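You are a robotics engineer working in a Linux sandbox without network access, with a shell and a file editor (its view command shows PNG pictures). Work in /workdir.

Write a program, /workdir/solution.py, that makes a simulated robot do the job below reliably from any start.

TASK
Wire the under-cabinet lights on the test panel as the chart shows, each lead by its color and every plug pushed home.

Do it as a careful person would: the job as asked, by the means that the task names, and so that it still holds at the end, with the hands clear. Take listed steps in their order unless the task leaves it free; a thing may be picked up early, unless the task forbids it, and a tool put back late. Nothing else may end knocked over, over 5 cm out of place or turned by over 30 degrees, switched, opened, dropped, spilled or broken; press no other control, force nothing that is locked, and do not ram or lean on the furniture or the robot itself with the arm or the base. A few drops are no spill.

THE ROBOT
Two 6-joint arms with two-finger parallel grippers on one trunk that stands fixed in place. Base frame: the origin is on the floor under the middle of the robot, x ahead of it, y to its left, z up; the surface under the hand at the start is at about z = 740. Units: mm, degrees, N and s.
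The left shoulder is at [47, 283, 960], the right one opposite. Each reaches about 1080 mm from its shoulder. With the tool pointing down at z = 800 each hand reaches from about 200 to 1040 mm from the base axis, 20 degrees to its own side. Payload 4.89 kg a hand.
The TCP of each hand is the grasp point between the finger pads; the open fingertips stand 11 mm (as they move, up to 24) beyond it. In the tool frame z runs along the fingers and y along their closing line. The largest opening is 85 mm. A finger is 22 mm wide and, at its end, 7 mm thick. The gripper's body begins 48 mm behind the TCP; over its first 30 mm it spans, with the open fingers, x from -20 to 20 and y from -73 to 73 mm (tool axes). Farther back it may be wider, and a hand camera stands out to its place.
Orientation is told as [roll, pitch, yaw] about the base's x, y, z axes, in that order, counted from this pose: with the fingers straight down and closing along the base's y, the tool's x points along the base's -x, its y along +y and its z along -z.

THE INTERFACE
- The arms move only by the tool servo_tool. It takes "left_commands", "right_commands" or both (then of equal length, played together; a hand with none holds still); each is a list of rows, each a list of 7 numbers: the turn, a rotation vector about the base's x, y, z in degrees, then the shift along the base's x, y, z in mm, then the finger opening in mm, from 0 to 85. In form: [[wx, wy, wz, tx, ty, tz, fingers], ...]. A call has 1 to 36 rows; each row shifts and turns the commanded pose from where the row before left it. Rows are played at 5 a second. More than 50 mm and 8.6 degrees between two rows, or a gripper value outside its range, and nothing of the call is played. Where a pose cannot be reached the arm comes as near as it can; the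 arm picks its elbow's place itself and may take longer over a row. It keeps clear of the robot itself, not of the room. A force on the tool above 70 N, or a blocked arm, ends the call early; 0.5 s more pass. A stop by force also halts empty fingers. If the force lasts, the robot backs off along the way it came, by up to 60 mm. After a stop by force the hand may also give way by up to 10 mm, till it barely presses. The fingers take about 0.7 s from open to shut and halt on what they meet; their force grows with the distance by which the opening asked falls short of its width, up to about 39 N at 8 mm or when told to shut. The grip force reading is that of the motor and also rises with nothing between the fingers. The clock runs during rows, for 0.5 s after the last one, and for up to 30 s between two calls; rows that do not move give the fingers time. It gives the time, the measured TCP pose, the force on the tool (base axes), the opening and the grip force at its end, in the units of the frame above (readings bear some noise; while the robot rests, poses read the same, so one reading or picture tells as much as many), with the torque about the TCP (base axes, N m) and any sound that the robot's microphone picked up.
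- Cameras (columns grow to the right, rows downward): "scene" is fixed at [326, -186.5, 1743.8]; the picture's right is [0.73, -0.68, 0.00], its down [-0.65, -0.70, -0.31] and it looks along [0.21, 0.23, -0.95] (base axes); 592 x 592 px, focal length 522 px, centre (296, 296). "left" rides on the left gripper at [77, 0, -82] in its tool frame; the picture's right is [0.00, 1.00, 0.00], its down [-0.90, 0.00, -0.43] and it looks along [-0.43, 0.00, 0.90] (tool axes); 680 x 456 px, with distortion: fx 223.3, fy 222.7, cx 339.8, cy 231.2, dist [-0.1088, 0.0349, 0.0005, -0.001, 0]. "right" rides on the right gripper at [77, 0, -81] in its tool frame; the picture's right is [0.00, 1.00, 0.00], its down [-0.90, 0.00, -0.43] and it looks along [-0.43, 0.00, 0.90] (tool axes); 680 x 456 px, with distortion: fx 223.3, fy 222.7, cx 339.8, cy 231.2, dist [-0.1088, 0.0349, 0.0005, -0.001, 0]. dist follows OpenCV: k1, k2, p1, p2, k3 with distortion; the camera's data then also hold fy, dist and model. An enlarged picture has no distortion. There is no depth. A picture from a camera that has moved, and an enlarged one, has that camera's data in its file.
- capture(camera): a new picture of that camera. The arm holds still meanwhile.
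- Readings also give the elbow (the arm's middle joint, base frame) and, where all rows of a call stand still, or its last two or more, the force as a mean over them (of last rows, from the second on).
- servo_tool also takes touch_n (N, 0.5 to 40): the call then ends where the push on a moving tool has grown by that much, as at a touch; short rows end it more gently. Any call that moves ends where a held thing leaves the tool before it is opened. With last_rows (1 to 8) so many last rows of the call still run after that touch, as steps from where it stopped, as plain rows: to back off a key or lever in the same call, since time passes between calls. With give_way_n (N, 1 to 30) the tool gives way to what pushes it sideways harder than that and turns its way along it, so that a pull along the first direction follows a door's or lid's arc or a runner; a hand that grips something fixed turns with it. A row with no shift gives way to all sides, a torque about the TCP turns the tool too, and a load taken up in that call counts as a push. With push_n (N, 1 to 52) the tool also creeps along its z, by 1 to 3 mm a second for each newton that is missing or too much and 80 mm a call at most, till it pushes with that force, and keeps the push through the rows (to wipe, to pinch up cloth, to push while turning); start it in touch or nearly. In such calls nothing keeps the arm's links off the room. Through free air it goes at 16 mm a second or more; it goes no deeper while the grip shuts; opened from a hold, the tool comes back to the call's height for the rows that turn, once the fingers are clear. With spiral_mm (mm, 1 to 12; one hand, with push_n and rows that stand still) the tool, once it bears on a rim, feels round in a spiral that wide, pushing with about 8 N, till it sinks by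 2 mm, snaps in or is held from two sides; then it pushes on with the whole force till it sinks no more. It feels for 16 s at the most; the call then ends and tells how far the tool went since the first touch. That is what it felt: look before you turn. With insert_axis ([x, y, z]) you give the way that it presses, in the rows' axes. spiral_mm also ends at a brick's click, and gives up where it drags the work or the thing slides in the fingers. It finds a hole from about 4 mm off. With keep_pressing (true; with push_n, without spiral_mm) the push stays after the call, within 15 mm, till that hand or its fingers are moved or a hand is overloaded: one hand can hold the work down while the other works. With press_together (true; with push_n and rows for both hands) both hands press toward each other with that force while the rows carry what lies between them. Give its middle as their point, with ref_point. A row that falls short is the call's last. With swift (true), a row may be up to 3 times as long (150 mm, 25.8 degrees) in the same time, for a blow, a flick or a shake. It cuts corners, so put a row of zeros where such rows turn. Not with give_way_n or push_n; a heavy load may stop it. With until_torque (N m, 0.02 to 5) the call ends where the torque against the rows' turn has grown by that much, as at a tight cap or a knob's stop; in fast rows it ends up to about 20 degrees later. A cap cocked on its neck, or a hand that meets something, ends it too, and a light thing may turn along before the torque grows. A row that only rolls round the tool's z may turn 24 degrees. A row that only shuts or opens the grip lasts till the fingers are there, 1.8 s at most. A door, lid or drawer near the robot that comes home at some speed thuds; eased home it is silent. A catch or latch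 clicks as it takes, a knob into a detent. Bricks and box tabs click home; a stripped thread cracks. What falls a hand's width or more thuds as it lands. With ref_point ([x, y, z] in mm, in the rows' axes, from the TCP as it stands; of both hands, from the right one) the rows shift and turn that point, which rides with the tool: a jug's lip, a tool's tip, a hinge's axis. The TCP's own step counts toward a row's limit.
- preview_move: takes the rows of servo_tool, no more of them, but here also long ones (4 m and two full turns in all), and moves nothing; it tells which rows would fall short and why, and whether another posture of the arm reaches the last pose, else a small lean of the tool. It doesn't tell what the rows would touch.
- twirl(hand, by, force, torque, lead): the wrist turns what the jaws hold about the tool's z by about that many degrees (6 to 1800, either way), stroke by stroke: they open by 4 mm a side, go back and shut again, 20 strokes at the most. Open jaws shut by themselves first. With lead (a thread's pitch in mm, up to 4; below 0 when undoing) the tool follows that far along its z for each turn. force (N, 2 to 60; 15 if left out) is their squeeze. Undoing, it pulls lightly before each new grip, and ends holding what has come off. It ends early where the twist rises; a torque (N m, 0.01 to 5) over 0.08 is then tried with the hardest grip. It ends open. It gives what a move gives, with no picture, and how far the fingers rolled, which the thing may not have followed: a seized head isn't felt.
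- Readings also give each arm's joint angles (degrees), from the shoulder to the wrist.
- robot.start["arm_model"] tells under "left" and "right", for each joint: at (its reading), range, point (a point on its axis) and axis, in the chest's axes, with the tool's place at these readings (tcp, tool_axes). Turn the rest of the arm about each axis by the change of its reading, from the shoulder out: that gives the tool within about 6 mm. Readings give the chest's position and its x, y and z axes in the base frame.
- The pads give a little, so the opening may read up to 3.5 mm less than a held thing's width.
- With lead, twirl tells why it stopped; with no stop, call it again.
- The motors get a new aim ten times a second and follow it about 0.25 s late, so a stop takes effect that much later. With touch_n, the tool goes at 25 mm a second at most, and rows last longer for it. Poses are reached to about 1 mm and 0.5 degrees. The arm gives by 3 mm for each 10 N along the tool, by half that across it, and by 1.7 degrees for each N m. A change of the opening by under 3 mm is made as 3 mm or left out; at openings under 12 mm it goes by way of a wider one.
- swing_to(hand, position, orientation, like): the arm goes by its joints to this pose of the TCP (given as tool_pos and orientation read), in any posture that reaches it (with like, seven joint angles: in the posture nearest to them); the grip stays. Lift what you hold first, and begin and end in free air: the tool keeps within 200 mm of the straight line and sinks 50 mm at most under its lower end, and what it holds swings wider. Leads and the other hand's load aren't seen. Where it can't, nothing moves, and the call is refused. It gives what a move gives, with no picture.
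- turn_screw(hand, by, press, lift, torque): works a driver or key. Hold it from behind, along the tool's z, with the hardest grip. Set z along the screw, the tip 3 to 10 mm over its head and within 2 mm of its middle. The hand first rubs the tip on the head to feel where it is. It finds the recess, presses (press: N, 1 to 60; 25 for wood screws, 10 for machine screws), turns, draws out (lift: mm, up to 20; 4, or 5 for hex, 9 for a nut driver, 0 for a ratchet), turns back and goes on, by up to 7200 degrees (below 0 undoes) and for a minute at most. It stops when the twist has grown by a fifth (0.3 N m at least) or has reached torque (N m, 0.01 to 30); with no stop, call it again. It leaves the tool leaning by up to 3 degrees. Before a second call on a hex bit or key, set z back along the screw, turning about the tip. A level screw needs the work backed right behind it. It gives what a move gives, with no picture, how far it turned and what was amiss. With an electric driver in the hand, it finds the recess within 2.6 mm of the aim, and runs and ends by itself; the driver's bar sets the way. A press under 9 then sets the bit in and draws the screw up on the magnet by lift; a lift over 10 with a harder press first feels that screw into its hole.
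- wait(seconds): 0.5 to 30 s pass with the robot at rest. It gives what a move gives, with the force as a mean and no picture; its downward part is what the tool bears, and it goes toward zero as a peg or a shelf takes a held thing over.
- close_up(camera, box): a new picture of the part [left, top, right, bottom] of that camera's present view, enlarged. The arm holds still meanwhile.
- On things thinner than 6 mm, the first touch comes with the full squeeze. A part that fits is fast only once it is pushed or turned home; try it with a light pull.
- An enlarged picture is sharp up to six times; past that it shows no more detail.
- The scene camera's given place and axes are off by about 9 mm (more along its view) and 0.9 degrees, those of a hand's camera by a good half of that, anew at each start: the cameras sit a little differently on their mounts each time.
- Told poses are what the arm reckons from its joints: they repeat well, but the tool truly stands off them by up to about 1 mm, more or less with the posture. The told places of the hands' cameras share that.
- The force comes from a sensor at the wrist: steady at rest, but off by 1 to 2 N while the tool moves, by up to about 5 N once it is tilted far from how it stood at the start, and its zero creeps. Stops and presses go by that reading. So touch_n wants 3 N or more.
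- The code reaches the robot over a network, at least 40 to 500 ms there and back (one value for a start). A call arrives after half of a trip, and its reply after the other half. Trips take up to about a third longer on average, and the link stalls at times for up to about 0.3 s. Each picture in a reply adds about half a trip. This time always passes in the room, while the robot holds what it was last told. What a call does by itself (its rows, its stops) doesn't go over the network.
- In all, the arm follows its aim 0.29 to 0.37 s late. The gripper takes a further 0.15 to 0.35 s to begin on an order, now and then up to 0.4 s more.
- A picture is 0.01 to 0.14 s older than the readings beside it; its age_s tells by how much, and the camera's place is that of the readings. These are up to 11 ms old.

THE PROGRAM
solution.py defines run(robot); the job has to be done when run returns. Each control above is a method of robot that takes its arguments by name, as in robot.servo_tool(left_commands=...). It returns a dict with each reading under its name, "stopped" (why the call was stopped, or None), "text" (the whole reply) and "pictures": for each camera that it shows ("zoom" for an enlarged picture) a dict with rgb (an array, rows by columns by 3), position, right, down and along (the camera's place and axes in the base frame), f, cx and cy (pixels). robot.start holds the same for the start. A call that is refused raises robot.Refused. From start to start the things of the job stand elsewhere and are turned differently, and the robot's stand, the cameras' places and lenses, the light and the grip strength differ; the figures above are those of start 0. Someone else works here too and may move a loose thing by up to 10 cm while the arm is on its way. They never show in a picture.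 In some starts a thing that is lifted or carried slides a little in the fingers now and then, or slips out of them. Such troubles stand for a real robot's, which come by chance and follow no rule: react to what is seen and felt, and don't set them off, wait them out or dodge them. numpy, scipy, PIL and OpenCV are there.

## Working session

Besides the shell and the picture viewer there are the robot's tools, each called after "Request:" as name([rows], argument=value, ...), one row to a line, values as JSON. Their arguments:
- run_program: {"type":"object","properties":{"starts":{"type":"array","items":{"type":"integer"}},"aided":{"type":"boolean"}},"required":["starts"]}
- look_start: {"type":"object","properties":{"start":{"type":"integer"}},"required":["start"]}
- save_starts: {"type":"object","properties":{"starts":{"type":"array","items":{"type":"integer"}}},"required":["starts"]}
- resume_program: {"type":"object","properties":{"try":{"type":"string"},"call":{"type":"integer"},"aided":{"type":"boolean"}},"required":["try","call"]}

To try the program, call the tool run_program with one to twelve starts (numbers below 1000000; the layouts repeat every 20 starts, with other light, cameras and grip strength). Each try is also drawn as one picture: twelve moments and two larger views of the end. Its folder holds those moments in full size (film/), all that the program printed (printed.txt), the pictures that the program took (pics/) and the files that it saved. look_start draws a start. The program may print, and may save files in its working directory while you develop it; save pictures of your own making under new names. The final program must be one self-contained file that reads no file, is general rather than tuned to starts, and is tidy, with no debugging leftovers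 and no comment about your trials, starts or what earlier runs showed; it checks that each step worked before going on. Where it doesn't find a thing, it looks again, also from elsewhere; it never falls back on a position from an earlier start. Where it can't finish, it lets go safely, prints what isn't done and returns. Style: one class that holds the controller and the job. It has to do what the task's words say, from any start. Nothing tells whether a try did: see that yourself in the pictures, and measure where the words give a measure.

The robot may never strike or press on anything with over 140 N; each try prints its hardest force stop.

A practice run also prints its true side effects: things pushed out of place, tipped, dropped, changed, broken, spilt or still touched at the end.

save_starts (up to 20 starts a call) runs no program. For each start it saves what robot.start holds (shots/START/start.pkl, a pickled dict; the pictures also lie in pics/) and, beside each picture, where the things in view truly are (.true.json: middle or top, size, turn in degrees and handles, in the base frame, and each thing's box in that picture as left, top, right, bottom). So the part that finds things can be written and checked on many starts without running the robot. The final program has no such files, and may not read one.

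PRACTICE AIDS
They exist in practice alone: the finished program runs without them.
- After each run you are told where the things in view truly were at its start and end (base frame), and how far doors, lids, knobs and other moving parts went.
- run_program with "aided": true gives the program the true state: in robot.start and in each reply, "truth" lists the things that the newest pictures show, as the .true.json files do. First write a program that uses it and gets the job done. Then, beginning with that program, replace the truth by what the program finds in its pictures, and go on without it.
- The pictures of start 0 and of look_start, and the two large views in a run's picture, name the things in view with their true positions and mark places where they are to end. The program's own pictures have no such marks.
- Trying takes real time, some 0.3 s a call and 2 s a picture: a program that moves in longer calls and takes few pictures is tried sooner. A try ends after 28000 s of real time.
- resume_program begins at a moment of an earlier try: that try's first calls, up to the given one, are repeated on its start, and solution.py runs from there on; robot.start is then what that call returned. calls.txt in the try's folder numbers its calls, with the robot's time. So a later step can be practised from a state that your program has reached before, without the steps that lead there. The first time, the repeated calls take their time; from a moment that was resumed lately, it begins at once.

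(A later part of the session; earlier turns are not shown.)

```bash
cd /workdir/dev && cat see.py
```

```text
    @staticmethod
    def colour_maps(picture, cell):
        """How much each pixel of a view from above looks like a lead of each colour, 0 to 1."""
        shrink = max(1, round(2 / cell))
        small = cv2.resize(picture, None, fx=1 / shrink, fy=1 / shrink, interpolation=cv2.INTER_AREA)
        ground = cv2.resize(cv2.medianBlur(small, 25), picture.shape[1::-1]).astype(np.float32)
        smooth = cv2.GaussianBlur(picture.astype(np.float32), (0, 0), 0.5 / cell)
        red, green, blue = np.moveaxis(np.log((smooth + 6) / (ground + 6)), -1, 0)
        tint = (red + green) / 2 - blue
        yellow = np.clip((tint - 0.25) / 0.6, 0, 1)
        headroom = np.clip(0.8 * np.log(256 / (ground.max(2) + 6)), 0.1, 0.4)
        maps = {"white": np.clip((np.minimum(green, blue) / headroom - 0.25) / 0.75, 0, 1) * (1 - yellow),
                "yellow": yellow,
                "black": np.clip((-np.maximum(red, green) - 0.4) / 0.5, 0, 1)}
        return maps, ground

    def mosaic(self, views):
        """Colour maps of the bench at 1 mm a pixel, and where it is bare bench top."""
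        points = self.at_height(self.grid(np.arange(*MAP_U), np.arange(*MAP_V)), 3)
        maps = {name: np.zeros(points.shape[:2], np.float32) for name in COLOURS}
        ground = np.zeros(points.shape, np.float32)
        depth = np.zeros(points.shape[:2], np.float32)
        for view in views:
            picture, shown = self.rectify(view, points)
            part, part_ground = self.colour_maps(picture, 1)
            inside = cv2.distanceTransform(shown.astype(np.uint8), cv2.DIST_L1, 3)
            better = inside > depth
            depth[better] = inside[better]
            if better.any():
                ground[better] = part_ground[better] / np.median(part_ground[better], axis=0).clip(1)
            for name in maps:
                maps[name][better] = part[name][better]
        grey = (np.abs(np.log((ground[..., 0] + 0.02) / (ground[..., 2] + 0.02))) < 0.25) & (ground[..., 1] > 0.25)
        labels, _ = ndimage.label(ndimage.binary_opening(grey, np.ones((9, 9))))
        maps["bench"] = ndimage.binary_fill_holes(labels == np.bincount(labels[labels > 0], minlength=2).argmax())
        return maps

    @staticmethod
    def sampler(image, corner=(MAP_U[0], MAP_V[0]), cell=1):
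        """A function that reads the map at points [u, v]."""
        image = image.astype(np.float32)
        return lambda points: ndimage.map_coordinates(
            image, np.moveaxis((np.asarray(points) - corner) / cell, -1, 0), order=1, mode="nearest")

    def fit_plug(self, read, guess, stages, front=33, widening=1):
        """The plug outline [u, v, yaw] near the guess that best fits a colour map, and how well.

        Each stage is (reach, step) of the search in mm and (reach, step) in degrees. The outline
        is compared up to `front` mm ahead of the plug's middle. A slanting view widens it.
        """
        spots = self.grid(np.arange(-32.5, front, 1.25), np.arange(-9.375, 9.5, 1.25)).reshape(-1, 2)
        along, across = spots[:, 0], np.abs(spots[:, 1])
        body = (np.abs(along) < PLUG_BODY) & (across < PLUG_RADIUS)
        tail = (along < -PLUG_BODY) & (across < np.interp(along, [-26, -24, -14], [1.5, 2.7, 4]))
        pin = (along > PLUG_BODY) & (along < PLUG_END + 1) & (across < 3.2)
        outside = ~(body | tail | pin)
        flank = outside & (np.abs(along) < PLUG_BODY)
        nose = outside & (along > PLUG_BODY) & (along < PLUG_BODY + 6) & (across < 7)
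        neck = outside & (along < -PLUG_BODY) & (along > -PLUG_BODY - 6) & (across < 7.5)
        ahead = outside & (along > PLUG_END) & (across < 2)
        rim = body & ((across > 3) | (np.abs(along) > 10))
        weights = sum(share * part / max(part.sum(), 1) for share, part in (
            (0.25, body), (0.55, rim), (0.2, tail), (-0.5, flank), (-0.25, nose), (-0.15, neck), (-0.1, ahead)))
        spots, weights = spots[weights != 0] * [1, widening], weights[weights != 0]
        best = np.array(guess, float)
        for reach, step, turn, notch in stages:
            places = best[:2] + self.grid(*[np.arange(-reach, reach + step / 2, step)] * 2).reshape(-1, 2)
            yaws = best[2] + np.arange(-turn, turn + notch / 2, notch)
            scores = np.array([read(places[:, None] + self.turned(spots, yaw)) @ weights for yaw in yaws])
            k, n = np.unravel_index(scores.argmax(), scores.shape)
            best = np.array([*places[n], self.wrap(yaws[k])])
        return best, scores.max()

    def find_plugs(self, maps, colour, eye):
        """The loose plugs of that colour as (fit, [u, v, yaw]), the best first."""
        thick = cv2.GaussianBlur(maps[colour], (0, 0), 4) * ndimage.binary_dilation(maps["bench"], iterations=8)
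        peaks = np.argwhere((thick > 0.55) & (thick == ndimage.maximum_filter(thick, 11)))
        peaks = sorted(peaks, key=lambda peak: -thick[tuple(peak)])[:40]
        read, fits = self.sampler(maps[colour]), []
        for peak in peaks:
            place = peak + np.array([MAP_U[0], MAP_V[0]])
            if all(np.linalg.norm(place - plug[:2]) > 8 for _, plug in fits):
                widening = np.hypot(1, (place[1] - eye[1]) / eye[2])
                plug, score = self.fit_plug(read, [*place, 0], [(8, 2, 175, 10), (2, 1, 8, 2)], widening=widening)
                if plug[0] + PLUG_END * abs(self.heading(plug[2])[0]) < 3:
                    fits.append((score, plug))
        plugs = []
        for score, plug in sorted(fits, key=lambda fit: -fit[0]):
            if score > 0.5 and all(np.linalg.norm(plug[:2] - other[:2]) > 11 for _, other in plugs):
                plugs.append((score, plug))
        return plugs

    def trace(self, support, plug, targets):
        """Follows the cord from a plug by a beam search that favours smooth paths of the cord's length.

        Returns (cost, path) for the best path to each target plug, and last for the best open-ended one.
        """
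        step, width = CORD_STEP, 600
        places = np.array([plug[:2] - PLUG_END * self.heading(plug[2])])
        yaws, costs, history = np.array([plug[2] + 180.0]), np.zeros(1), []
        ends = [(np.inf, 0, 0)] * (len(targets) + 1)
        for count in range(1, int(CORD_LENGTH * 1.12 / step)):
            bends = np.arange(-48, 49, 6) if count == 1 else np.arange(-24, 25, 6)
            parents = np.repeat(np.arange(len(yaws)), len(bends))
            bends = np.tile(bends, len(yaws))
            yaws = yaws[parents] + bends
            ahead = step * self.heading(yaws)
            places = places[parents] + ahead
            costs = costs[parents] + 1 - (support(places) + support(places - ahead / 2)) / 2 + (bends / 30) ** 2
            order = costs.argsort()
            cells = np.column_stack([places / 1.5, yaws % 360 / 6])[order].round() @ [1e6, 1e2, 1]
            keep = order[np.sort(np.unique(cells, return_index=True)[1])]
            keep = keep[costs[keep] < costs[keep[0]] + 20]
            patches = (places[keep] // 12) @ [1e3, 1]
            order = patches.argsort(kind="stable")
            rank = np.arange(len(keep)) - np.searchsorted(patches[order], patches[order])
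            keep = keep[np.sort(order[rank < 12])[:width]]
            places, yaws, costs = places[keep], yaws[keep], costs[keep]
            history.append((places, parents[keep]))
            for k, target in enumerate(targets):
                miss = np.linalg.norm(places - target[:2] + PLUG_END * self.heading(target[2]), axis=1)
                total = (costs + (miss / 4) ** 2 + (self.wrap(yaws - target[2]) / 35) ** 2
                         + ((count * step - CORD_LENGTH) / 12) ** 2)
                ends[k] = min(ends[k], (total.min(), count, total.argmin()))
            if count * step <= CORD_LENGTH:
                ends[-1] = (costs[0], count, 0)
        found = []
        for total, count, index in ends:
            path = []
            for places, parents in history[:count][::-1]:
                path.append(places[index])
                index = parents[index]
            found.append((total, np.array(path[::-1])))
        return found

    def find_leads(self, maps, colour, eye):
        """The leads of that colour. Each has its cord's path, the sockets that it sits in, its loose
        plugs, and whether both of its ends were seen. The path runs through the ends in that order."""
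        links = [link[1:] for link in CHART if link[0] == colour]
        sockets = [name for link in links for name in link if name in self.seated]
        parallax = (eye[2] - 3) / (eye[2] - SOCKET_H)
        rears = [eye[:2] + parallax * ([-PLUG_BODY - PLUG_END, SOCKETS[name]] - eye[:2]) for name in sockets]
        ends = [np.array([u + PLUG_END, v, 0]) for u, v in rears]
        plugs = [(fit, plug) for fit, plug in self.find_plugs(maps, colour, eye)
                 if all(np.linalg.norm(plug[:2] - end[:2]) > 14 for end in ends)]
        plugs = plugs[:2 * len(links) - len(sockets) + 3]
        ends += [plug for _, plug in plugs]
        worth = [40] * len(sockets) + [60 * (fit - 0.45) for fit, _ in plugs]
        other = np.maximum(*(maps[name] for name in COLOURS if name != colour))
        support = self.sampler(np.maximum(cv2.GaussianBlur(maps[colour], (0, 0), 1) / 0.8,
                                          0.8 * cv2.GaussianBlur(other, (0, 0), 1)).clip(0, 1))
        traces = [self.trace(support, end, ends) for end in ends]

        def lead(*pair):
            cost, path = traces[pair[0]][pair[1] if len(pair) == 2 else -1]
            if len(pair) == 2 and traces[pair[1]][pair[0]][0] < cost:
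                cost, path = traces[pair[1]][pair[0]][0], traces[pair[1]][pair[0]][1][::-1]
            gain = sum(worth[k] for k in pair) - (cost if len(pair) == 2 else 14 + min(cost / 4, 12))
            along = CORD_STEP * np.arange(len(path))
            hung = sum((1 - way / 110).clip(0) for k, way in zip(pair, (along, along[::-1])) if k < len(sockets))
            path = path + (eye[:2] - path) * (1 - 1 / parallax) * np.reshape(hung, (-1, 1))
            return {"colour": colour, "path": path, "cost": cost, "gain": gain, "ends": pair, "whole": len(pair) == 2,
                    "sockets": [sockets[k] for k in pair if k < len(sockets)],
                    "plugs": [ends[k] + [*(eye - ends[k])[:2] * 3 / eye[2], 0] for k in pair if k >= len(sockets)]}

        wired = [lead(*map(sockets.index, link)) for link in links if set(link) <= set(sockets)]
        open_ends = [k for k in range(len(ends)) if all(k not in done["ends"] for done in wired)]
        options = [lead(k) for k in open_ends]
        options += [lead(i, j) for i, j in itertools.combinations(open_ends, 2) if j >= len(sockets)]
        options = [option for option in options if option["gain"] > 0]
        choices = [choice for count in range(len(links) - len(wired) + 1)
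                   for choice in itertools.combinations(options, count)
                   if all(set(a["ends"]).isdisjoint(b["ends"]) for a, b in itertools.combinations(choice, 2))]
        return wired + list(max(choices, key=lambda choice: sum(option["gain"] for option in choice)))

    def survey(self):
        """Looks over the bench, from elsewhere too if an end of a lead is missing."""
        best = -1
        for hand, pose in ((self.active, [-150, -20, 490, 0, 0, 0]), ("right", [-120, -170, 450, 0, 0, 0]),
                           ("left", [-120, 130, 450, 0, 0, 0])):
            self.travel(hand, pose)
            views = self.overlook(hand)
            maps, eye = self.mosaic(views), self.camera(views[0])[0]
            leads = [lead for colour in COLOURS for lead in self.find_leads(maps, colour, eye)]
            count = sum(len(lead["ends"]) for lead in leads)
            if count > best:
                best, self.eye, self.maps, self.leads = count, eye, maps, leads
            if count == len(SOCKETS):
                break

    def look_at(self, hand, low, high, height, colour):
        """A close look at a patch between two corners; returns a function that reads its colour map."""
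        points = self.grid(*(np.arange(a, b, 0.5) for a, b in zip(low, high)))
        view = self.close_up(hand, self.at_height(points[::10, ::10], height))
        picture, _ = self.rectify(view, self.at_height(points, height))
        return self.sampler(self.colour_maps(picture, 0.5)[0][colour], low, 0.5)

    def depth_missing(self, socket):
        """Looks closely at a socket: by how far its plug stands out, or None if it has none."""
        v = SOCKETS[socket]
        hand = self.hands_for(v)[0]
        self.travel(hand, [15, v, 125, 0, 0, 0])
        read = self.look_at(hand, [-85, v - 35], [-6, v + 35], SOCKET_H, self.seated[socket])
        plug, fit = self.fit_plug(read, [-PLUG_BODY - 3, v, 0], [(7, 1, 4, 4), (1, 0.25, 2, 1)], front=4)
        self.note("inspect", socket, plug.round(1), round(fit, 2))
        return -PLUG_BODY - plug[0] if fit > 0.4 and abs(plug[1] - v) < 4 else None
```

```bash
cd /workdir/dev && cat act.py
```

```text
    # ------------------------------------------------------------------ room on the bench

    def laid(self, u, v):
        """The shape that a lead takes when it is laid down with its bend at [u, v]."""
        marks, along = [0, 25, 52, 83, 118, 156, 186], np.arange(2, CORD_LENGTH / 2, CORD_STEP)
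        leg = np.column_stack([np.interp(along, marks, [0, 4, 18, 45, 80, 115, 141]),
                               np.interp(along, marks, [0, 25, 48, 62, 58, 42, 33])])
        return {"path": np.concatenate([leg[::-1], leg * [1, -1]]) + [u, v], "bend": np.array([u, v]),
                "plugs": [np.array([u + 165, v + side * 33, 0]) for side in (1, -1)], "sockets": [], "whole": True}

    def outline(self, *leads):
        """Points all over the leads; for one lead, its cord's path comes first."""
        body = self.grid(np.arange(-PLUG_END, PLUG_END + 1, 6), [-4, 4]).reshape(-1, 2)
        parts = [np.empty((0, 2))]
        for lead in leads:
            plugs = lead["plugs"] + [np.array([-PLUG_BODY, SOCKETS[name], 0]) for name in lead["sockets"]]
            parts += [lead["path"], *(plug[:2] + self.turned(body, plug[2]) for plug in plugs)]
        return np.concatenate(parts)

    def clearance(self, shapes, leads):
        """The distance from each shape to the nearest of the leads."""
        tree = cKDTree(self.outline(*leads))
        return np.array([tree.query(self.outline(shape))[0].min() for shape in shapes])

    def others(self, lead):
        return [other for other in self.leads if other is not lead]

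    def turning(self, lead):
        """By how many degrees the lead turns to the left, from its first end to its second."""
        yaws = [180 + (0 if lead["sockets"] else lead["plugs"][0][2]),
                *self.bearing(np.diff(lead["path"][::3], axis=0)), lead["plugs"][-1][2]]
        return self.wrap(np.diff(yaws)).sum()

    def room(self, lead, grasp, gap, index):
        """The distance to all else from the open fingers at [u, v, yaw], by that index of the lead's path."""
        own = self.outline(lead)
        own = np.delete(own, slice(max(index - 10, 0), min(index + 11, len(lead["path"]))), 0)
        for plug in lead["plugs"]:
            if np.linalg.norm(plug[:2] - grasp[:2]) < PLUG_RADIUS:
                own = own[np.abs(self.turned(own - plug[:2], -plug[2])[:, 1]) > 4.5]
        points = np.concatenate([own, self.outline(*self.others(lead))])
        offsets = np.abs(self.turned(points - grasp[:2], -grasp[2])) - [11, gap / 2 + 7]
        return np.linalg.norm(offsets.clip(0), axis=1).min(initial=99)

    def can_work(self, hand, grasp):
        """Whether the hand can come down to the bench at [u, v, yaw], clear of the panel and of other things."""
        place, yaw = np.array(grasp[:2]), grasp[2]
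        fingers = place + self.turned(self.grid([-18, 18], [-45, 45]), yaw)
        if fingers[..., 0].max() > -4 or not self.reaches(hand, [*place, FINGER_REACH, 0, 0, yaw]):
            return False
        body = place + self.turned(self.grid(np.arange(-120, 41, 20), np.arange(-80, 81, 20)), yaw)
        return self.on_bench(body[(body[..., 0] > -430) & (body[..., 0] < -20)])

    def on_bench(self, points):
        cells = (points - [MAP_U[0], MAP_V[0]]).clip(0, np.array(self.maps["bench"].shape) - 1).astype(int)
        return self.maps["bench"][cells[:, 0], cells[:, 1]].all()

    def zone(self, lead, link):
        """The area that wiring the link with this lead takes up, as the equations of its edges."""
        left, right = (SOCKETS[name] for name in link[1:])
        depth = PLUG_BODY + PLUG_END + 0.46 * np.sqrt(CORD_LENGTH ** 2 - (left - right) ** 2)
        loop = [[0, left + 15], [0, right - 15], [-0.7 * depth, left + 15], [-0.7 * depth, right - 15],
                [-depth, left - 35], [-depth, right + 35]]
        return ConvexHull(np.concatenate([self.outline(lead), loop])).equations

    @staticmethod
    def enters(points, zone, margin):
        return (points @ zone[:, :2].T + zone[:, 2]).max(-1).min(-1) < margin

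    def in_the_way(self, lead, zone, margin):
        return [other for other in self.others(lead)
                if not other["sockets"] and self.enters(self.outline(other), zone, margin)]

    def openings(self, lead, link, margin=0):
        """The ways to begin the link with a loose lead so that its other plug is neither dragged nor covered.

        Each is the distance from the socket to the other plug, the plug's index and the socket.
        """
        if not lead["whole"] or any(abs(plug[2]) > 70 for plug in lead["plugs"]):
            return []
        turning, found = self.turning(lead), []
        for k in (0, 1):
            side = np.sign(turning) * (1 - 2 * k)
            socket = link[1] if side > 0 else link[2]
            rear = np.array([-PLUG_BODY - PLUG_END, SOCKETS[socket]])
            leg, other = lead["path"][-26 if k else 25], lead["plugs"][1 - k]
            aside = -side * self.turned(other[:2] - leg, -self.bearing(rear - leg))[1]
            distance = np.linalg.norm(other[:2] - PLUG_END * self.heading(other[2]) - rear)
            if abs(abs(turning) - 180) < 75 and aside > 30 + margin and distance < 230 - 2 * margin:
                found.append((distance, k, socket))
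        return found

    def plug_hold(self, lead, k, yaw, socket):
        """The hand that can take the lead's plug at this yaw and put it into the socket, or None."""
        plug = lead["plugs"][k]
        index = 0 if k == 0 and not lead["sockets"] else len(lead["path"]) - 1
        if self.room(lead, plug, PLUG_GAP, index) > 3:
            for hand in self.hands_for(SOCKETS[socket]):
                if self.can_work(hand, [*plug[:2], yaw]) and self.reaches(hand, [-30, SOCKETS[socket], 50, 0, 0, 0]):
                    return hand
        return None

    def cord_holds(self, lead, wanted):
        """The holds on the cord near that index of its path, the best first: index, hand and yaw."""
        path, rated = lead["path"], []
        wanted += (0, 0, -12, 12, -24, 24, -36, 36)[self.setbacks % 8]
        for index in range(4, len(path) - 4):
            grasp = np.array([*path[index], self.bearing(path[index + 2] - path[index - 2])])
            rated.append((abs(index - wanted) / 2 + 3 * max(7 - self.room(lead, grasp, CORD_GAP, index), 0),
                          index, grasp))
        for _, index, grasp in sorted(rated, key=lambda rating: rating[0]):
            holds = [(index, hand, yaw) for hand in self.hands_for(grasp[1]) for yaw in grasp[2] + [-180, 0, 180]
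                     if self.can_work(hand, [*grasp[:2], yaw])]
            if holds:
                return holds
        return []

    # ------------------------------------------------------------------ handling

    def pinch(self, hand, place, yaw, width):
        """Feels for the bench round the place and grips what lies there: the hand's height, or None."""
        gap = self.gap[hand]
        if (self.move(hand, [*place, FINGER_REACH + 12, 0, 0, yaw], step=25)
                and not self.move(hand, [*place, FINGER_REACH - 8, 0, 0, yaw], step=2, touch_n=3)):
            touch = self.pose(hand)[2]
            self.move(hand, [*place, touch + 1.3, 0, 0, yaw])
            if touch < FINGER_REACH + 3.5 and abs(self.grip(hand, 0) - width) < 2:
                return touch + 1.3
        self.release(hand, gap)
        return None

    def release(self, hand, gap):
        if self.gap[hand] != gap:
            self.grip(hand, gap)
        pose = self.pose(hand)
        self.move(hand, [*pose[:2], max(pose[2], 100), *pose[3:]], step=25, settle=0)

    def set_down(self, hand, place, yaw, gap):
        """Lowers whatever the hand may hold to the bench and lets go."""
        self.move(hand, [*place, max(self.pose(hand)[2], 60), 0, 0, yaw], [*place, 60, 0, 0, yaw], step=25)
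        self.move(hand, [*place, FINGER_REACH + 4, 0, 0, yaw], step=4, touch_n=4)
        self.release(hand, gap)

    def take_plug(self, hand, colour, plug, yaw):
        """Grips a loose plug: the place, yaw and height of the grasp, or None."""
        self.gap[hand] = PLUG_GAP
        if not self.travel(hand, [*plug[:2], 110, 0, 0, yaw]):
            return None
        read = self.look_at(hand, plug[:2] - 48, plug[:2] + 48, PLUG_RADIUS, colour)
        seen, fit = self.fit_plug(read, plug, [(6, 1, 10, 2), (1, 0.25, 2, 0.5)])
        self.note("plug", plug.round(1), seen.round(1), round(fit, 2))
        if fit < 0.5:
            return None
        yaw += self.wrap(seen[2] - yaw)
        place = seen[:2] - 2 * self.heading(yaw)
        height = self.pinch(hand, place, yaw, 2 * PLUG_RADIUS)
        return height and (place, yaw, height)

    def take_cord(self, hand, lead, index, yaw):
        """Grips a cord at that index of its path: the place and height of the grasp, or None.

        After a setback it allows for a cord that stands off the bench, and so isn't where it seemed.
        """
        span = 4 if self.setbacks else 8
        place, part = lead["path"][index], lead["path"][max(index - span, 0):index + span + 1]
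        self.gap[hand] = CORD_GAP
        if not self.travel(hand, [*place, 110, 0, 0, yaw]):
            return None
        read = self.look_at(hand, place - 55, place + 55, 3, lead["colour"])
        along, across = self.heading(np.array([yaw, yaw + 90]))
        trials = self.grid(np.arange(0, 41 if self.setbacks else 1, 2), np.arange(-6, 6.1, 0.5)).reshape(-1, 2)
        shifts = trials @ [(self.eye[:2] - place) / self.eye[2], across]
        seen = part + (shifts + 0.42 * trials[:, :1] * along)[:, None]
        fits = np.mean([read(seen + side * across) for side in (-1, 0, 1)], axis=(0, 2))
        best = (fits - np.abs(trials) @ [0.004, 0.01]).argmax()
        self.note("cord", place.round(1), trials[best].round(1), round(fits[best], 2))
        if fits[best] < 0.5:
            return None
        height = self.pinch(hand, place + shifts[best], yaw, CORD_WIDTH)
        return height and (place + shifts[best], height)

    def relay(self, lead, costs):
        """Lifts a loose lead by the middle of its cord and lays it down at the spot that costs least."""
        middle = len(lead["path"]) // 2
        costs = costs + 0.3 * (22 - self.clearance(self.spots, self.others(lead))).clip(0)
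        order = [k for k in costs.argsort() if self.on_bench(self.outline(self.spots[k]))]
        ends = lead["path"][[0, -1]].mean(0).clip([-330, -330], [-130, 450])
        options = []
        for rank, (index, hand, yaw) in enumerate(self.cord_holds(lead, middle)):
            hang = HANG + CORD_STEP * min(abs(index - middle), 30)
            high = FINGER_REACH + hang + 45
            tops = [top for top in (ends, lead["path"][index]) if self.reaches(hand, [*top, high, 0, 0, yaw])]
            for top, turn in itertools.product(tops[:1], (90, -90)):
                for k in order:
                    u, v = self.spots[k]["bend"]
                    if (u + hang < -45 and self.can_work(hand, [u, v, turn])
                            and self.reaches(hand, [u + hang, v, high, 0, 0, turn])):
                        options.append((costs[k] + abs(turn - yaw) / 2000 + rank / 100,
                                        index, hand, yaw, top, u, v, turn, hang))
                        break
        if not options:
            return False
        cost, index, hand, yaw, top, u, v, turn, hang = min(options, key=lambda option: option[0])
        self.note("RELAY", lead["colour"], lead["path"][index].round(), index - middle, hand, round(yaw), "to", [int(u), int(v)], turn, round(cost, 2))
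        hold = self.take_cord(hand, lead, index, yaw)
        if not hold:
            return False
        place, height = hold
        lift = [[*place + (top - place) * (1 - cos), height + (hang + 45) * sin, 0, 0, yaw]
                for cos, sin in self.heading(np.array([20, 45, 70, 90]))]
        lay = [[u + hang * (1 - sin), v, height + 1 + hang * cos, 0, 0, turn]
               for cos, sin in self.heading(np.arange(0, 91, 15))]
        done = (self.move(hand, *lift, [u + hang, v, height + hang + 45, 0, 0, turn], step=25, settle=3)
                and self.move(hand, *lay, step=18))
        self.release(hand, CORD_GAP)
        return done

    def draw_out(self, lead, link):
        """Takes the cord near the free plug of a half-wired lead and lays that end where there is room."""
        side = 1 if link[1] in lead["sockets"] else -1
        spots = [(distance, spot) for spot in self.spots for distance, _, socket in self.openings(spot, link, 15)
                 if socket in lead["sockets"]]
        ends = [{**spot, "path": spot["path"][::side][-25:], "plugs": spot["plugs"][::side][1:]} for _, spot in spots]
        costs = [distance / 20 for distance, _ in spots] - self.clearance(ends, self.others(lead)).clip(0, 35)
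        end, options = ends[costs.argmin()]["path"], []
        for rank, (index, hand, yaw) in enumerate(self.cord_holds(lead, len(lead["path"]) - 9)):
            k = max(index - len(lead["path"]), 2 - len(end))
            goal = end[k]
            if np.linalg.norm(goal - lead["path"][0]) > 0.85 * CORD_STEP * index:
                goal = lead["path"][0] + 0.85 * CORD_STEP * index * self.heading(self.bearing(goal - lead["path"][0]))
            swing = side * 180 + self.bearing(end[k + 2] - end[k - 2]) - self.wrap(np.diff(
                [180, *self.bearing(np.diff(lead["path"][:index + 3:2], axis=0))])).sum()
            options += [(-share, rank, index, hand, yaw, goal, yaw + share * swing) for share in (1, 0.7, 0.4, 0)
                        if self.can_work(hand, [*goal, yaw + share * swing])]
        if not options:
            return False
        index, hand, yaw, goal, turn = min(options, key=lambda option: option[:2])[2:]
        self.note("DRAW", lead["colour"], lead["path"][index].round(), index, hand, round(yaw), "to", goal.round(), round(turn))
        hold = self.take_cord(hand, lead, index, yaw)
        if not hold:
            return False
        place, height = hold
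        done = self.move(hand, [*place, height + 50, 0, 0, yaw], [*goal, height + 50, 0, 0, turn], step=20)
        self.set_down(hand, goal, turn, CORD_GAP)
        return done

    def relax(self, hand, tare):
        """Shifts the hand till it neither pushes nor pulls at what it holds."""
        for _ in range(4):
            load = self.reading[hand + "_force"] - tare
            if np.linalg.norm(load) < 2.5:
                break
            shift = (load / 4).clip(-4, 4)
            self.aim[hand][:3] += shift
            self.servo(hand, [[0, 0, 0, *shift, self.gap[hand]]] + [[0, 0, 0, 0, 0, 0, self.gap[hand]]] * 2)

    def push_home(self, hand, socket, height):
        """Pushes the plug that the hand holds before the socket in till it snaps, and tries it with a light pull."""
        v, tare = SOCKETS[socket], np.array(self.reading[hand + "_force"])
        view = self.close_up(hand, [[u, v + side, SOCKET_H] for u in (-75, 20) for side in (-25, 25)])
        self.keep("hand", socket, view)
        found = self.spot_sockets(view, [socket], 4)
        self.note("socket", found)
        if found:
            v = found[socket][1]
        self.sounds = []
        if not self.move(hand, [-28, v, height, 0, 0, 0], step=4, settle=0):
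            return False
        self.move(hand, [-9.5, v, height, 0, 0, 0], step=1.5, touch_n=20)
        if "snap" not in self.sounds:
            self.move(hand, [-29, v, height, 0, 0, 0], step=4)
            self.servo(hand, [[0] * 7] * 3, push_n=26, insert_axis=[*self.heading(self.frame[hand][3]), 0], spiral_mm=5)
            self.aim[hand] = self.measured(hand)
            if "snap" not in self.sounds:
                return False
            self.move(hand, [*self.pose(hand)[:3] - [1.5, 0, 1], 0, 0, 0], settle=2)
        self.relax(hand, tare)
        seat = self.aim[hand].copy()
        seat = np.array([*self.turned(seat[:3] - self.frame[hand][:3], -self.frame[hand][3]), 0, 0, 0])
        holds = not self.move(hand, seat - [5, 0, 0, 0, 0, 0], step=0.3, touch_n=3)
        if not holds or "pop" in self.sounds:
            return False
        self.move(hand, seat + [0.5, 0, 0, 0, 0, 0], step=1)
        return True

    def plug_in(self, hand, lead, k, yaw, socket):
        """Takes one of the lead's loose plugs and puts it into the socket."""
        self.note("PLUG", lead["colour"], lead["plugs"][k].round(), round(yaw), hand, socket)
        hold = self.take_plug(hand, lead["colour"], lead["plugs"][k], yaw)
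        if not hold:
            return False
        (place, yaw, height), v = hold, SOCKETS[socket]
        level = height + SOCKET_H - PLUG_RADIUS - 0.3
        if (self.move(hand, [*place, CARRY_H, 0, 0, yaw], [-45, v, CARRY_H, 0, 0, 0], [-37, v, level, 0, 0, 0],
                      step=22, settle=2) and self.push_home(hand, socket, level)):
            self.release(hand, PLUG_GAP)
            self.seated[socket] = lead["colour"]
            return True
        pose = self.pose(hand)
        self.move(hand, [min(pose[0], -45), *pose[1:3], 0, 0, pose[5]], [min(pose[0], -45), pose[1], CARRY_H, 0, 0, pose[5]], step=10)
        self.set_down(hand, place, yaw, PLUG_GAP)
        return False

    # ------------------------------------------------------------------ the job

    def open_links(self):
        """The links still to be made, a begun one first."""
        links = [link for link in CHART if not set(link[1:]) <= set(self.seated)]
        return sorted(links, key=lambda link: set(link[1:]).isdisjoint(self.seated))

    def clear_away(self, leads, zone):
        """Lays one of the leads outside the zone, near where it will be wanted and out of the way till then."""
        lead = leads[self.setbacks // 2 % len(leads)]
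        links = self.open_links()
        own = next((link for link in links[1:] if link[0] == lead["colour"]), links[0])
        outlines = np.array([self.outline(spot) for spot in self.spots])
        costs = 8.0 * self.enters(outlines, zone, 30)
        for link in links[1:]:
            if link is own:
                break
            middle = (SOCKETS[link[1]] + SOCKETS[link[2]]) / 2
            costs += self.enters(outlines, self.zone(self.laid(-270, middle), link), 20)
        costs += [0.8 * (not self.openings(spot, own, 15))
                  + np.linalg.norm(spot["bend"] - [-270, SOCKETS[own[1]]]) / 1000 for spot in self.spots]
        return self.relay(lead, costs)

    def begin_link(self, link):
        """Takes the next step toward the first plug of a link."""
        leads = [lead for lead in self.leads if lead["colour"] == link[0] and not lead["sockets"]]
        homes = [(min(ways)[0], spot) for spot in self.spots if (ways := self.openings(spot, link, 15))
                 and self.on_bench(self.outline(spot))]
        crowding = (22 - self.clearance([spot for _, spot in homes],
                                        [lead for lead in self.leads if lead["sockets"]])).clip(0)
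        options = []
        for lead in leads:
            for (distance, spot), crowd in zip(homes, crowding):
                zone = self.zone(spot, link)
                cost = 1.2 + distance / 300 + crowd + len(self.in_the_way(lead, zone, 20))
                options.append((cost + np.linalg.norm(lead["path"].mean(0) - spot["bend"]) / 3000, lead, zone, spot))
            zone = self.zone(lead, link)
            blockers = self.in_the_way(lead, zone, 8)
            for distance, k, socket in self.openings(lead, link) if self.setbacks % 4 != 3 else []:
                if blockers or self.plug_hold(lead, k, lead["plugs"][k][2], socket):
                    options.append((distance / 300 + len(blockers), lead, zone, (k, socket)))
        if not options:
            return False
        _, lead, zone, way = min(options, key=lambda option: option[0])
        in_place = isinstance(way, tuple)
        blockers = self.in_the_way(lead, zone, 8 if in_place else 20)
        if blockers:
            return self.clear_away(blockers, zone)
        if not in_place:
            return self.relay(lead, np.array([np.linalg.norm(spot["bend"] - way["bend"]) / 20 for spot in self.spots]))
        k, socket = way
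        yaw = lead["plugs"][k][2]
        return self.plug_in(self.plug_hold(lead, k, yaw, socket), lead, k, yaw, socket)

    def finish_link(self, link):
        """Takes the next step toward the second plug of a link."""
        lead = next((lead for lead in self.leads if set(lead["sockets"]) & set(link[1:])), None)
        if lead is None:
            return False
        zone = self.zone(lead, link)
        blockers = self.in_the_way(lead, zone, 0)
        if blockers and self.setbacks < 4:
            return self.clear_away(blockers, zone)
        socket, side = (link[2], 1) if link[1] in self.seated else (link[1], -1)
        if lead["whole"] and self.setbacks % 4 != 3:
            for yaw in (self.turning(lead) - 180 * side, lead["plugs"][0][2]):
                hand = self.plug_hold(lead, 0, yaw, socket)
                if hand:
                    return self.plug_in(hand, lead, 0, yaw, socket)
        return self.draw_out(lead, link)

    def inspect(self, sockets):
        """Looks closely at the plugs in these sockets and forgets those that aren't there."""
        for socket in sockets:
            if self.depth_missing(socket) is None:
                del self.seated[socket]

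    def wire(self):
        if not self.find_panel() or not all(self.calibrate(hand) for hand in SIDES):
            return
        for _ in range(60):
            if not self.open_links():
                self.inspect(sorted(self.seated, key=SOCKETS.get))
            if not self.open_links() or self.setbacks > 12:
                return
            self.survey()
            link = self.open_links()[0]
            step = self.begin_link if set(link[1:]).isdisjoint(self.seated) else self.finish_link
            self.setbacks = 0 if step(link) else self.setbacks + 1

    def run(self):
        self.wire()
        for hand in SIDES:
            self.rest(hand)
        for colour, first, second in self.open_links():
            print(f"Not done: the {colour} lead from {first} to {second}.")
```

```bash
cd /workdir/dev && cat dbg.py tail.py build.sh; ls; ls ../runs ../runs/* | head -60; df -h /workdir
```

```text
import pickle
def say(*a):
    with open('log.txt','a') as f: print(*a,file=f)
def draw(w,m,leads):
    im=np.dstack([m['white']+m['yellow'],m['white']+m['yellow'],m['white']+m['black']]).clip(0,1)*200+40*m['bench'][...,None]
    im=im.astype(np.uint8).copy()
    px=lambda p:np.round((np.array(p)[...,:2]-[MAP_U[0],MAP_V[0]])[...,::-1]).astype(np.int32)
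    for k,l in enumerate(leads):
        cv2.polylines(im,[px(l['path'])],False,[(0,255,0),(255,0,255),(0,200,255),(255,128,0),(255,0,0)][k%5],1)
        for p in l['plugs']: cv2.line(im,px(p),px(p[:2]+30*w.heading(p[2])),(255,0,0),2)
    return im[::-1,::-1,::-1].copy()
def pack(q): return {k:x for k,x in q.items() if k!='rgb'}|{'jpg':cv2.imencode('.png',q['rgb'])[1]}
class Dev(LightWiring):
    ns=0; nk=0; calls=0
    def note(s,*a): say(f"{s.reading['time']:.0f}",*a)
    def keep(s,kind,name,view):
        s.nk+=1; pickle.dump(([pack(view)],s.frame,s.mount,dict(s.seated),name,s.pose(view['hand'])),open(f'{kind}{s.nk:02d}.pkl','wb'))
    def servo(s,hand,rows,**o):
        ok=super().servo(hand,rows,**o); r=s.reading
        extra=[l[:150] for l in r['text'].split('\n') if not l.startswith(('left_','right_','chest','time','left joints','right joints'))]
        say(f"  {r['time']:.0f} {hand[0]} n{len(rows)}",s.pose(hand).round(1).tolist(),r[hand+'_force'],'gap',r[hand+'_finger_gap'],o or '',*extra)
        return ok
    def overlook(s,hand):
        v=super().overlook(hand); s.ns+=1
        pickle.dump(([pack(q) for q in v],s.frame,s.mount,dict(s.seated)),open(f'sv{s.ns:02d}.pkl','wb'))
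        return v
    def survey(s):
        super().survey()
        cv2.imwrite(f'sv{s.ns:02d}.png',draw(s,s.maps,s.leads))
        pickle.dump((s.frame,s.mount,dict(s.seated),s.leads,s.maps['bench'],s.setbacks,s.active),open(f'st{s.ns:02d}.pkl','wb'))
        s.note(f'SURVEY {s.ns} sb{s.setbacks}',' | '.join(f"{l['colour'][0]} {'>'.join(l['sockets'])} c{l['cost']:.0f} {[p.round().astype(int).tolist() for p in l['plugs']]}" for l in s.leads))

def run(robot):
    Dev(robot).run()
cd /workdir; cat dev/core.py dev/see.py dev/act.py dev/dbg.py dev/tail.py > solution.py; python -m py_compile solution.py
act.py
base.py
build.sh
cache.py
core.py
dbg.py
geo.py
hands.py
mont.py
off.py
see.py
t1.py
t10.py
t2.py
t3.py
t4.py
t5.py
t6.py
t7.py
t8.py
t9.py
tail.py
tail_collect.py
tail_x.py
../runs:
002_start0
003_start0
003_start11
004_start0
005_start0
005_start11
005_start18
005_start5
006_start3
006_start5
007_start13
008_start3
008_start5
009_start20
009_start21
009_start22
009_start24
009_start26
009_start27

../runs/002_start0:
calls.txt
film
film.png
log.pkl
pics
printed.txt
solution.py

../runs/003_start0:
calls.txt
film
film.png
log.pkl
pics
printed.txt
solution.py

../runs/003_start11:
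calls.txt
film
film.png
log.pkl
pics
printed.txt
solution.py

../runs/004_start0:
calls.txt
film
film.png
log.pkl
log.txt
pics
printed.txt
solution.py

../runs/005_start0:
calls.txt
Filesystem      Size  Used Avail Use% Mounted on
/dev/vda        252G  3.1G   79G   4% /
```

```bash
cd /workdir/runs && ls 009_start21 | head -80 | tr '\n' ' '; echo; sed -n 28,110p 009_start21/log.txt | cut -c1-230
```

```text
calls.txt film film.png hand01.pkl hand02.pkl hand03.pkl hand04.pkl hand05.pkl hand06.pkl hand07.pkl hand08.pkl hand09.pkl hand10.pkl log.txt pics printed.txt solution.py st01.pkl st02.pkl st03.pkl st04.pkl st05.pkl st06.pkl st07.pkl st08.pkl st09.pkl st10.pkl st11.pkl st12.pkl st13.pkl st14.pkl st15.pkl st17.pkl st18.pkl sv01.pkl sv01.png sv02.pkl sv02.png sv03.pkl sv03.png sv04.pkl sv04.png sv05.pkl sv05.png sv06.pkl sv06.png sv07.pkl sv07.png sv08.pkl sv08.png sv09.pkl sv09.png sv10.pkl sv10.png sv11.pkl sv11.png sv12.pkl sv12.png sv13.pkl sv13.png sv14.pkl sv14.png sv15.pkl sv15.png sv16.pkl sv17.pkl sv17.png sv18.pkl sv18.png 
80 cord [-235.2   33.2] [0. 0.] 0.98
  81 l n4 [-235.9, 34.3, 36.0, 0.1, 0.0, -109.1] [-0.2, 0.2, 0.1] gap 15.9 
  84 l n11 [-236.1, 34.4, 24.7, 0.1, 0.0, -109.1] [0.3, 0.3, 1.0] gap 15.9 {'touch_n': 3} stopped in row 8 (left hand): the force on the tool changed by as much as was asked; the commanded pose now lies on the row's line, as far a
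  85 l n2 [-235.7, 33.6, 25.5, 0.1, 0.0, -109.1] [-0.1, 0.3, 0.0] gap 15.9 
  86 l n3 [-236.0, 32.8, 25.7, 0.1, 0.0, -109.1] [0.2, 0.3, 0.1] gap 2.4 
  91 l n20 [-115.8, -10.2, 285.3, -0.2, 0.1, -90.2] [0.0, 0.2, -0.4] gap 2.0 
  97 l n28 [-330.2, -10.0, 26.7, -0.1, 0.0, -90.2] [-0.1, 0.2, 0.9] gap 1.6 
  99 l n3 [-330.2, -10.0, 26.7, -0.1, 0.0, -90.2] [0.0, 0.4, 0.0] gap 15.6 
  100 l n3 [-330.6, -10.0, 99.7, -0.1, 0.0, -90.2] [0.1, 0.4, -0.7] gap 15.6 
  104 l n15 [-149.8, -19.8, 489.0, 0.0, -0.2, 0.0] [-0.1, 0.6, -0.9] gap 15.6 
104 SURVEY 2 sb0 w  c2 [[-117, 199, -17], [-92, 279, -17]] | w  c3 [[-159, 23, -7], [-171, -47, 5]] | w  c5 [[-80, -304, -3], [-81, -390, -5]] | y  c3 [[-93, -168, 33], [-46, -239, 29]] | b  c3 [[-133, 62, -23], [-103, 139, -21]]
104 RELAY yellow [-202. -313.] 5 left -51 to [-366, 390] -90 1.09
  112 l n13 [-201.1, -312.4, 108.9, -0.1, -0.2, -50.6] [0.1, -0.1, 0.0] gap 15.6 
112 cord [-201.9 -312.7] [0. 0.] 0.99
  114 l n4 [-201.1, -312.4, 35.1, -0.1, -0.1, -50.5] [0.2, -0.2, 0.3] gap 15.6 
  116 l n11 [-201.2, -312.4, 24.9, -0.1, -0.1, -50.5] [-0.4, 0.2, 1.1] gap 15.6 {'touch_n': 3} stopped in row 8 (left hand): the force on the tool changed by as much as was asked; the commanded pose now lies on the row's line, as 
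  117 l n2 [-201.7, -313.2, 25.6, -0.1, -0.1, -50.5] [-0.2, 0.4, -0.3] gap 15.6 
  119 l n3 [-201.7, -313.1, 25.6, -0.1, -0.1, -50.5] [0.2, 0.6, -0.1] gap 2.8 
  127 l n36 [-130.7, 291.7, 305.6, -0.2, 0.2, -83.6] [0.1, 0.0, -0.4] gap 2.8 
  129 l n7 [-130.5, 388.6, 305.3, -0.2, 0.2, -90.0] [0.0, -0.1, -0.3] gap 2.8 
  135 l n28 [-365.6, 388.8, 26.3, 0.0, 0.1, -90.0] [-0.1, 0.1, 0.2] gap 2.8 
  137 l n3 [-365.5, 388.8, 26.2, 0.0, 0.1, -90.0] [0.1, 0.2, 0.2] gap 15.6 
  138 l n3 [-365.7, 387.5, 99.0, 0.0, 0.1, -90.0] [-0.1, 0.2, -0.8] gap 15.6 
  142 l n16 [-149.3, -21.4, 489.4, 0.1, 0.3, -0.3] [-0.1, 0.7, -0.2] gap 15.6 
142 SURVEY 3 sb0 w  c2 [[-159, 24, -5], [-170, -47, 5]] | w  c2 [[-117, 199, -19], [-91, 279, -17]] | w  c3 [[-98, -306, -1], [-80, -390, -5]] | y  c2 [[-202, 346, -7], [-178, 421, -5]] | b  c3 [[-132, 62, -23], [-102, 139, -21]]
142 PLUG white [ -80. -390.   -5.] -5 right PANTRY
  150 l n12 [-289.9, 427.6, 380.0, -0.1, 0.2, -0.3] [0.3, 0.0, -0.2] gap 15.6 
  153 r n11 [-79.9, -391.7, 109.4, -0.1, 0.2, -5.2] [0.0, 0.7, 0.9] gap 21.6 
153 plug [ -79.8 -390.    -5. ] [ -79.8 -388.5   -3.5] 0.95
  154 r n4 [-82.3, -390.7, 35.7, 0.0, 0.2, -4.1] [0.4, 0.5, 0.5] gap 21.6 
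  157 r n11 [-82.1, -391.0, 24.5, 0.0, 0.2, -4.1] [-0.1, 0.9, 0.4] gap 21.6 {'touch_n': 3} stopped in row 8 (right hand): the force on the tool changed by as much as was asked; the commanded pose now lies on the row's line, as far
  158 r n2 [-82.0, -388.2, 25.7, 0.0, 0.2, -3.3] [0.1, 0.3, 0.0] gap 21.6 
  160 r n3 [-82.0, -388.2, 25.7, 0.0, 0.2, -3.3] [0.1, 0.2, 0.0] gap 12.4 
  162 r n10 [-36.6, -354.6, 49.8, 0.1, -0.1, 0.2] [-0.2, 0.5, 0.1] gap 12.4 
162 socket {'PANTRY': array([   0.        , -355.14416552,   30.23185015])}
  164 r n3 [-27.2, -355.0, 49.8, 0.1, -0.1, 0.2] [-0.3, 0.8, 0.0] gap 12.4 
  167 r n14 [-13.6, -355.0, 49.4, 0.1, 0.4, 0.3] [-12.7, 0.9, 2.5] gap 12.4 {'touch_n': 20} heard: snap
  169 r n3 [-13.7, -355.0, 49.3, 0.1, 0.2, 0.2] [-5.2, -0.3, -1.1] gap 12.4 
  170 r n3 [-13.7, -355.0, 49.3, 0.2, 0.0, 0.3] [-3.3, 1.5, 0.7] gap 12.4 
  171 r n3 [-13.8, -355.1, 49.2, 0.2, -0.2, 0.3] [2.5, 2.4, -2.8] gap 12.4 
  173 r n3 [-13.8, -355.0, 49.2, 0.1, -0.1, 0.2] [-0.6, 0.2, -0.2] gap 12.4 
  174 r n18 [-13.8, -355.0, 49.2, 0.1, -0.2, 0.2] [-0.1, -0.3, -0.3] gap 12.4 {'touch_n': 3} stopped in row 5 (right hand): the force on the tool changed by as much as was asked; the commanded pose now lies on the row's line, as f
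  175 r n2 [-13.8, -355.0, 49.2, 0.1, -0.1, 0.2] [-0.5, -0.2, -0.3] gap 12.4 
  177 r n3 [-13.2, -354.2, 49.4, -0.3, 0.2, 0.2] [-0.4, 0.4, -0.3] gap 21.6 
  178 r n3 [-13.5, -353.9, 100.0, -0.3, 0.2, 0.2] [0.0, 0.6, -0.5] gap 21.6 
  182 r n15 [-150.1, -20.0, 488.9, -0.3, 0.2, 0.2] [0.2, 0.5, -0.1] gap 21.6 
182 SURVEY 4 sb0 w PANTRY c3 [[-97, -305, -7]] | w  c2 [[-159, 24, -5], [-171, -47, 5]] | w  c2 [[-117, 199, -17], [-92, 279, -17]] | y  c2 [[-202, 346, -7], [-178, 423, 1]] | b  c2 [[-133, 61, -23], [-103, 139, -19]]
182 PLUG white [ -97. -305.   -7.] -7 right 3
  190 r n12 [-96.7, -306.3, 109.5, -0.3, 0.0, -6.8] [-0.5, 0.2, 0.1] gap 21.6 
190 plug [ -96.7 -305.5   -7. ] [ -95.9 -304.2   -4.5] 0.94
  191 r n4 [-97.7, -304.6, 35.3, 0.0, 0.1, -4.4] [-0.1, 1.2, 0.7] gap 21.6 
  194 r n11 [-97.8, -304.5, 24.4, 0.0, 0.1, -4.4] [0.2, 0.9, 1.4] gap 21.6 {'touch_n': 3} stopped in row 8 (right hand): the force on the tool changed by as much as was asked; the commanded pose now lies on the row's line, as far 
  195 r n2 [-97.9, -304.6, 25.4, 0.0, 0.1, -4.4] [0.2, 0.5, 0.2] gap 21.6 
  197 r n3 [-97.9, -304.6, 25.4, 0.0, 0.1, -4.4] [0.3, 0.3, 0.4] gap 12.4 
  201 r n18 [-37.2, -79.1, 49.4, 0.2, -0.2, -0.1] [-0.3, 0.1, -0.1] gap 12.4 
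201 socket {'3': array([  0.       , -79.6628871,  30.0286727])}
  202 r n3 [-28.3, -79.8, 49.2, -0.1, 0.2, -0.1] [0.2, 0.8, -0.2] gap 12.4 
  206 r n14 [-14.0, -79.6, 49.5, -0.3, 0.7, -0.1] [-12.5, -1.9, 3.2] gap 12.4 {'touch_n': 20} heard: snap
  207 r n3 [-14.0, -79.7, 49.4, -0.2, 0.4, -0.1] [-4.2, 0.1, 0.1] gap 12.0 
  209 r n3 [-14.1, -79.7, 49.4, -0.1, 0.3, -0.1] [-0.3, 0.9, -2.8] gap 12.0 
  210 r n3 [-14.1, -79.7, 49.4, -0.1, 0.2, -0.1] [-0.7, 0.5, -0.1] gap 12.0 
  211 r n18 [-14.2, -79.7, 49.4, -0.1, 0.1, -0.1] [0.1, 0.5, 0.3] gap 12.0 {'touch_n': 3} stopped in row 5 (right hand): the force on the tool changed by as much as was asked; the commanded pose now lies on the row's line, as far 
  213 r n3 [-14.1, -79.9, 49.4, 0.1, 0.1, 0.4] [-3.3, -0.6, -1.2] gap 12.0 
  214 r n3 [-12.6, -80.0, 50.5, 0.1, 0.1, 0.4] [0.3, 0.8, -0.6] gap 22.0 
  216 r n3 [-12.9, -79.6, 100.1, 0.1, 0.1, 0.4] [0.2, 0.3, 0.1] gap 22.0 
  219 r n12 [-149.6, -20.2, 490.6, 0.1, 0.1, 0.4] [-0.2, 0.8, 0.0] gap 22.0 
219 SURVEY 5 sb0 w 3>PANTRY c3 [] | w  c2 [[-159, 24, -5], [-171, -46, 7]] | w  c3 [[-117, 199, -17], [-92, 279, -17]] | y  c2 [[-202, 346, -7], [-178, 423, 1]] | b  c2 [[-132, 61, -23], [-103, 139, -21]]
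219 PLUG white [-159.   24.   -5.] -5 left 1
  228 r n15 [-288.6, -610.1, 380.5, 0.3, -0.2, 0.4] [-0.2, 1.1, -0.4] gap 22.0 
  232 l n13 [-158.5, 21.7, 110.1, 0.2, 0.2, -5.2] [-0.3, 0.2, 0.0] gap 21.6 
232 plug [-159.3   23.7   -5. ] [-158.6   23.    -5. ] 0.75
  233 l n4 [-159.4, 21.2, 36.3, 0.2, 0.2, -5.2] [-0.3, 0.3, 0.2] gap 21.6 
  236 l n11 [-159.4, 21.1, 24.4, 0.2, 0.1, -5.2] [-0.1, 0.4, 0.7] gap 21.6 {'touch_n': 3} stopped in row 8 (left hand): the force on the tool changed by as much as was asked; the commanded pose now lies on the row's line, as far a
  237 l n2 [-160.2, 23.1, 25.7, 0.2, 0.1, -5.2] [-0.1, 0.1, -0.3] gap 21.6 
  238 l n3 [-160.2, 23.2, 25.8, -0.2, 0.5, -5.2] [0.4, 0.5, 0.0] gap 12.4 
  242 l n13 [-36.9, 0.2, 50.1, -0.3, 0.3, 0.0] [0.0, 0.4, 0.0] gap 12.4 
242 socket {'1': array([ 0.        ,  0.24086237, 29.96984911])}
  243 l n3 [-28.3, 0.2, 48.8, -0.3, 0.3, 0.0] [-0.5, 0.3, -0.2] gap 12.4 
  247 l n14 [-13.4, 0.1, 49.2, -0.2, 0.9, 0.0] [-13.3, 1.1, 2.4] gap 12.4 {'touch_n': 20} heard: snap
  248 l n3 [-13.5, 0.2, 49.1, -0.2, 0.5, -0.2] [-2.5, -1.9, -2.7] gap 12.4 
  249 l n3 [-13.6, 0.1, 49.0, 0.0, 0.3, -0.1] [-0.6, 0.2, -0.6] gap 12.4 
  251 l n18 [-13.7, 0.1, 49.0, 0.0, 0.2, -0.1] [-0.2, 0.9, 0.0] gap 12.4 {'touch_n': 3} stopped in row 5 (left hand): the force on the tool changed by as much as was asked; the commanded pose now lies on the row's line, as far alo
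  252 l n2 [-13.7, 0.1, 49.0, -0.1, 0.2, 0.0] [-1.9, 2.2, -1.9] gap 12.4 
```

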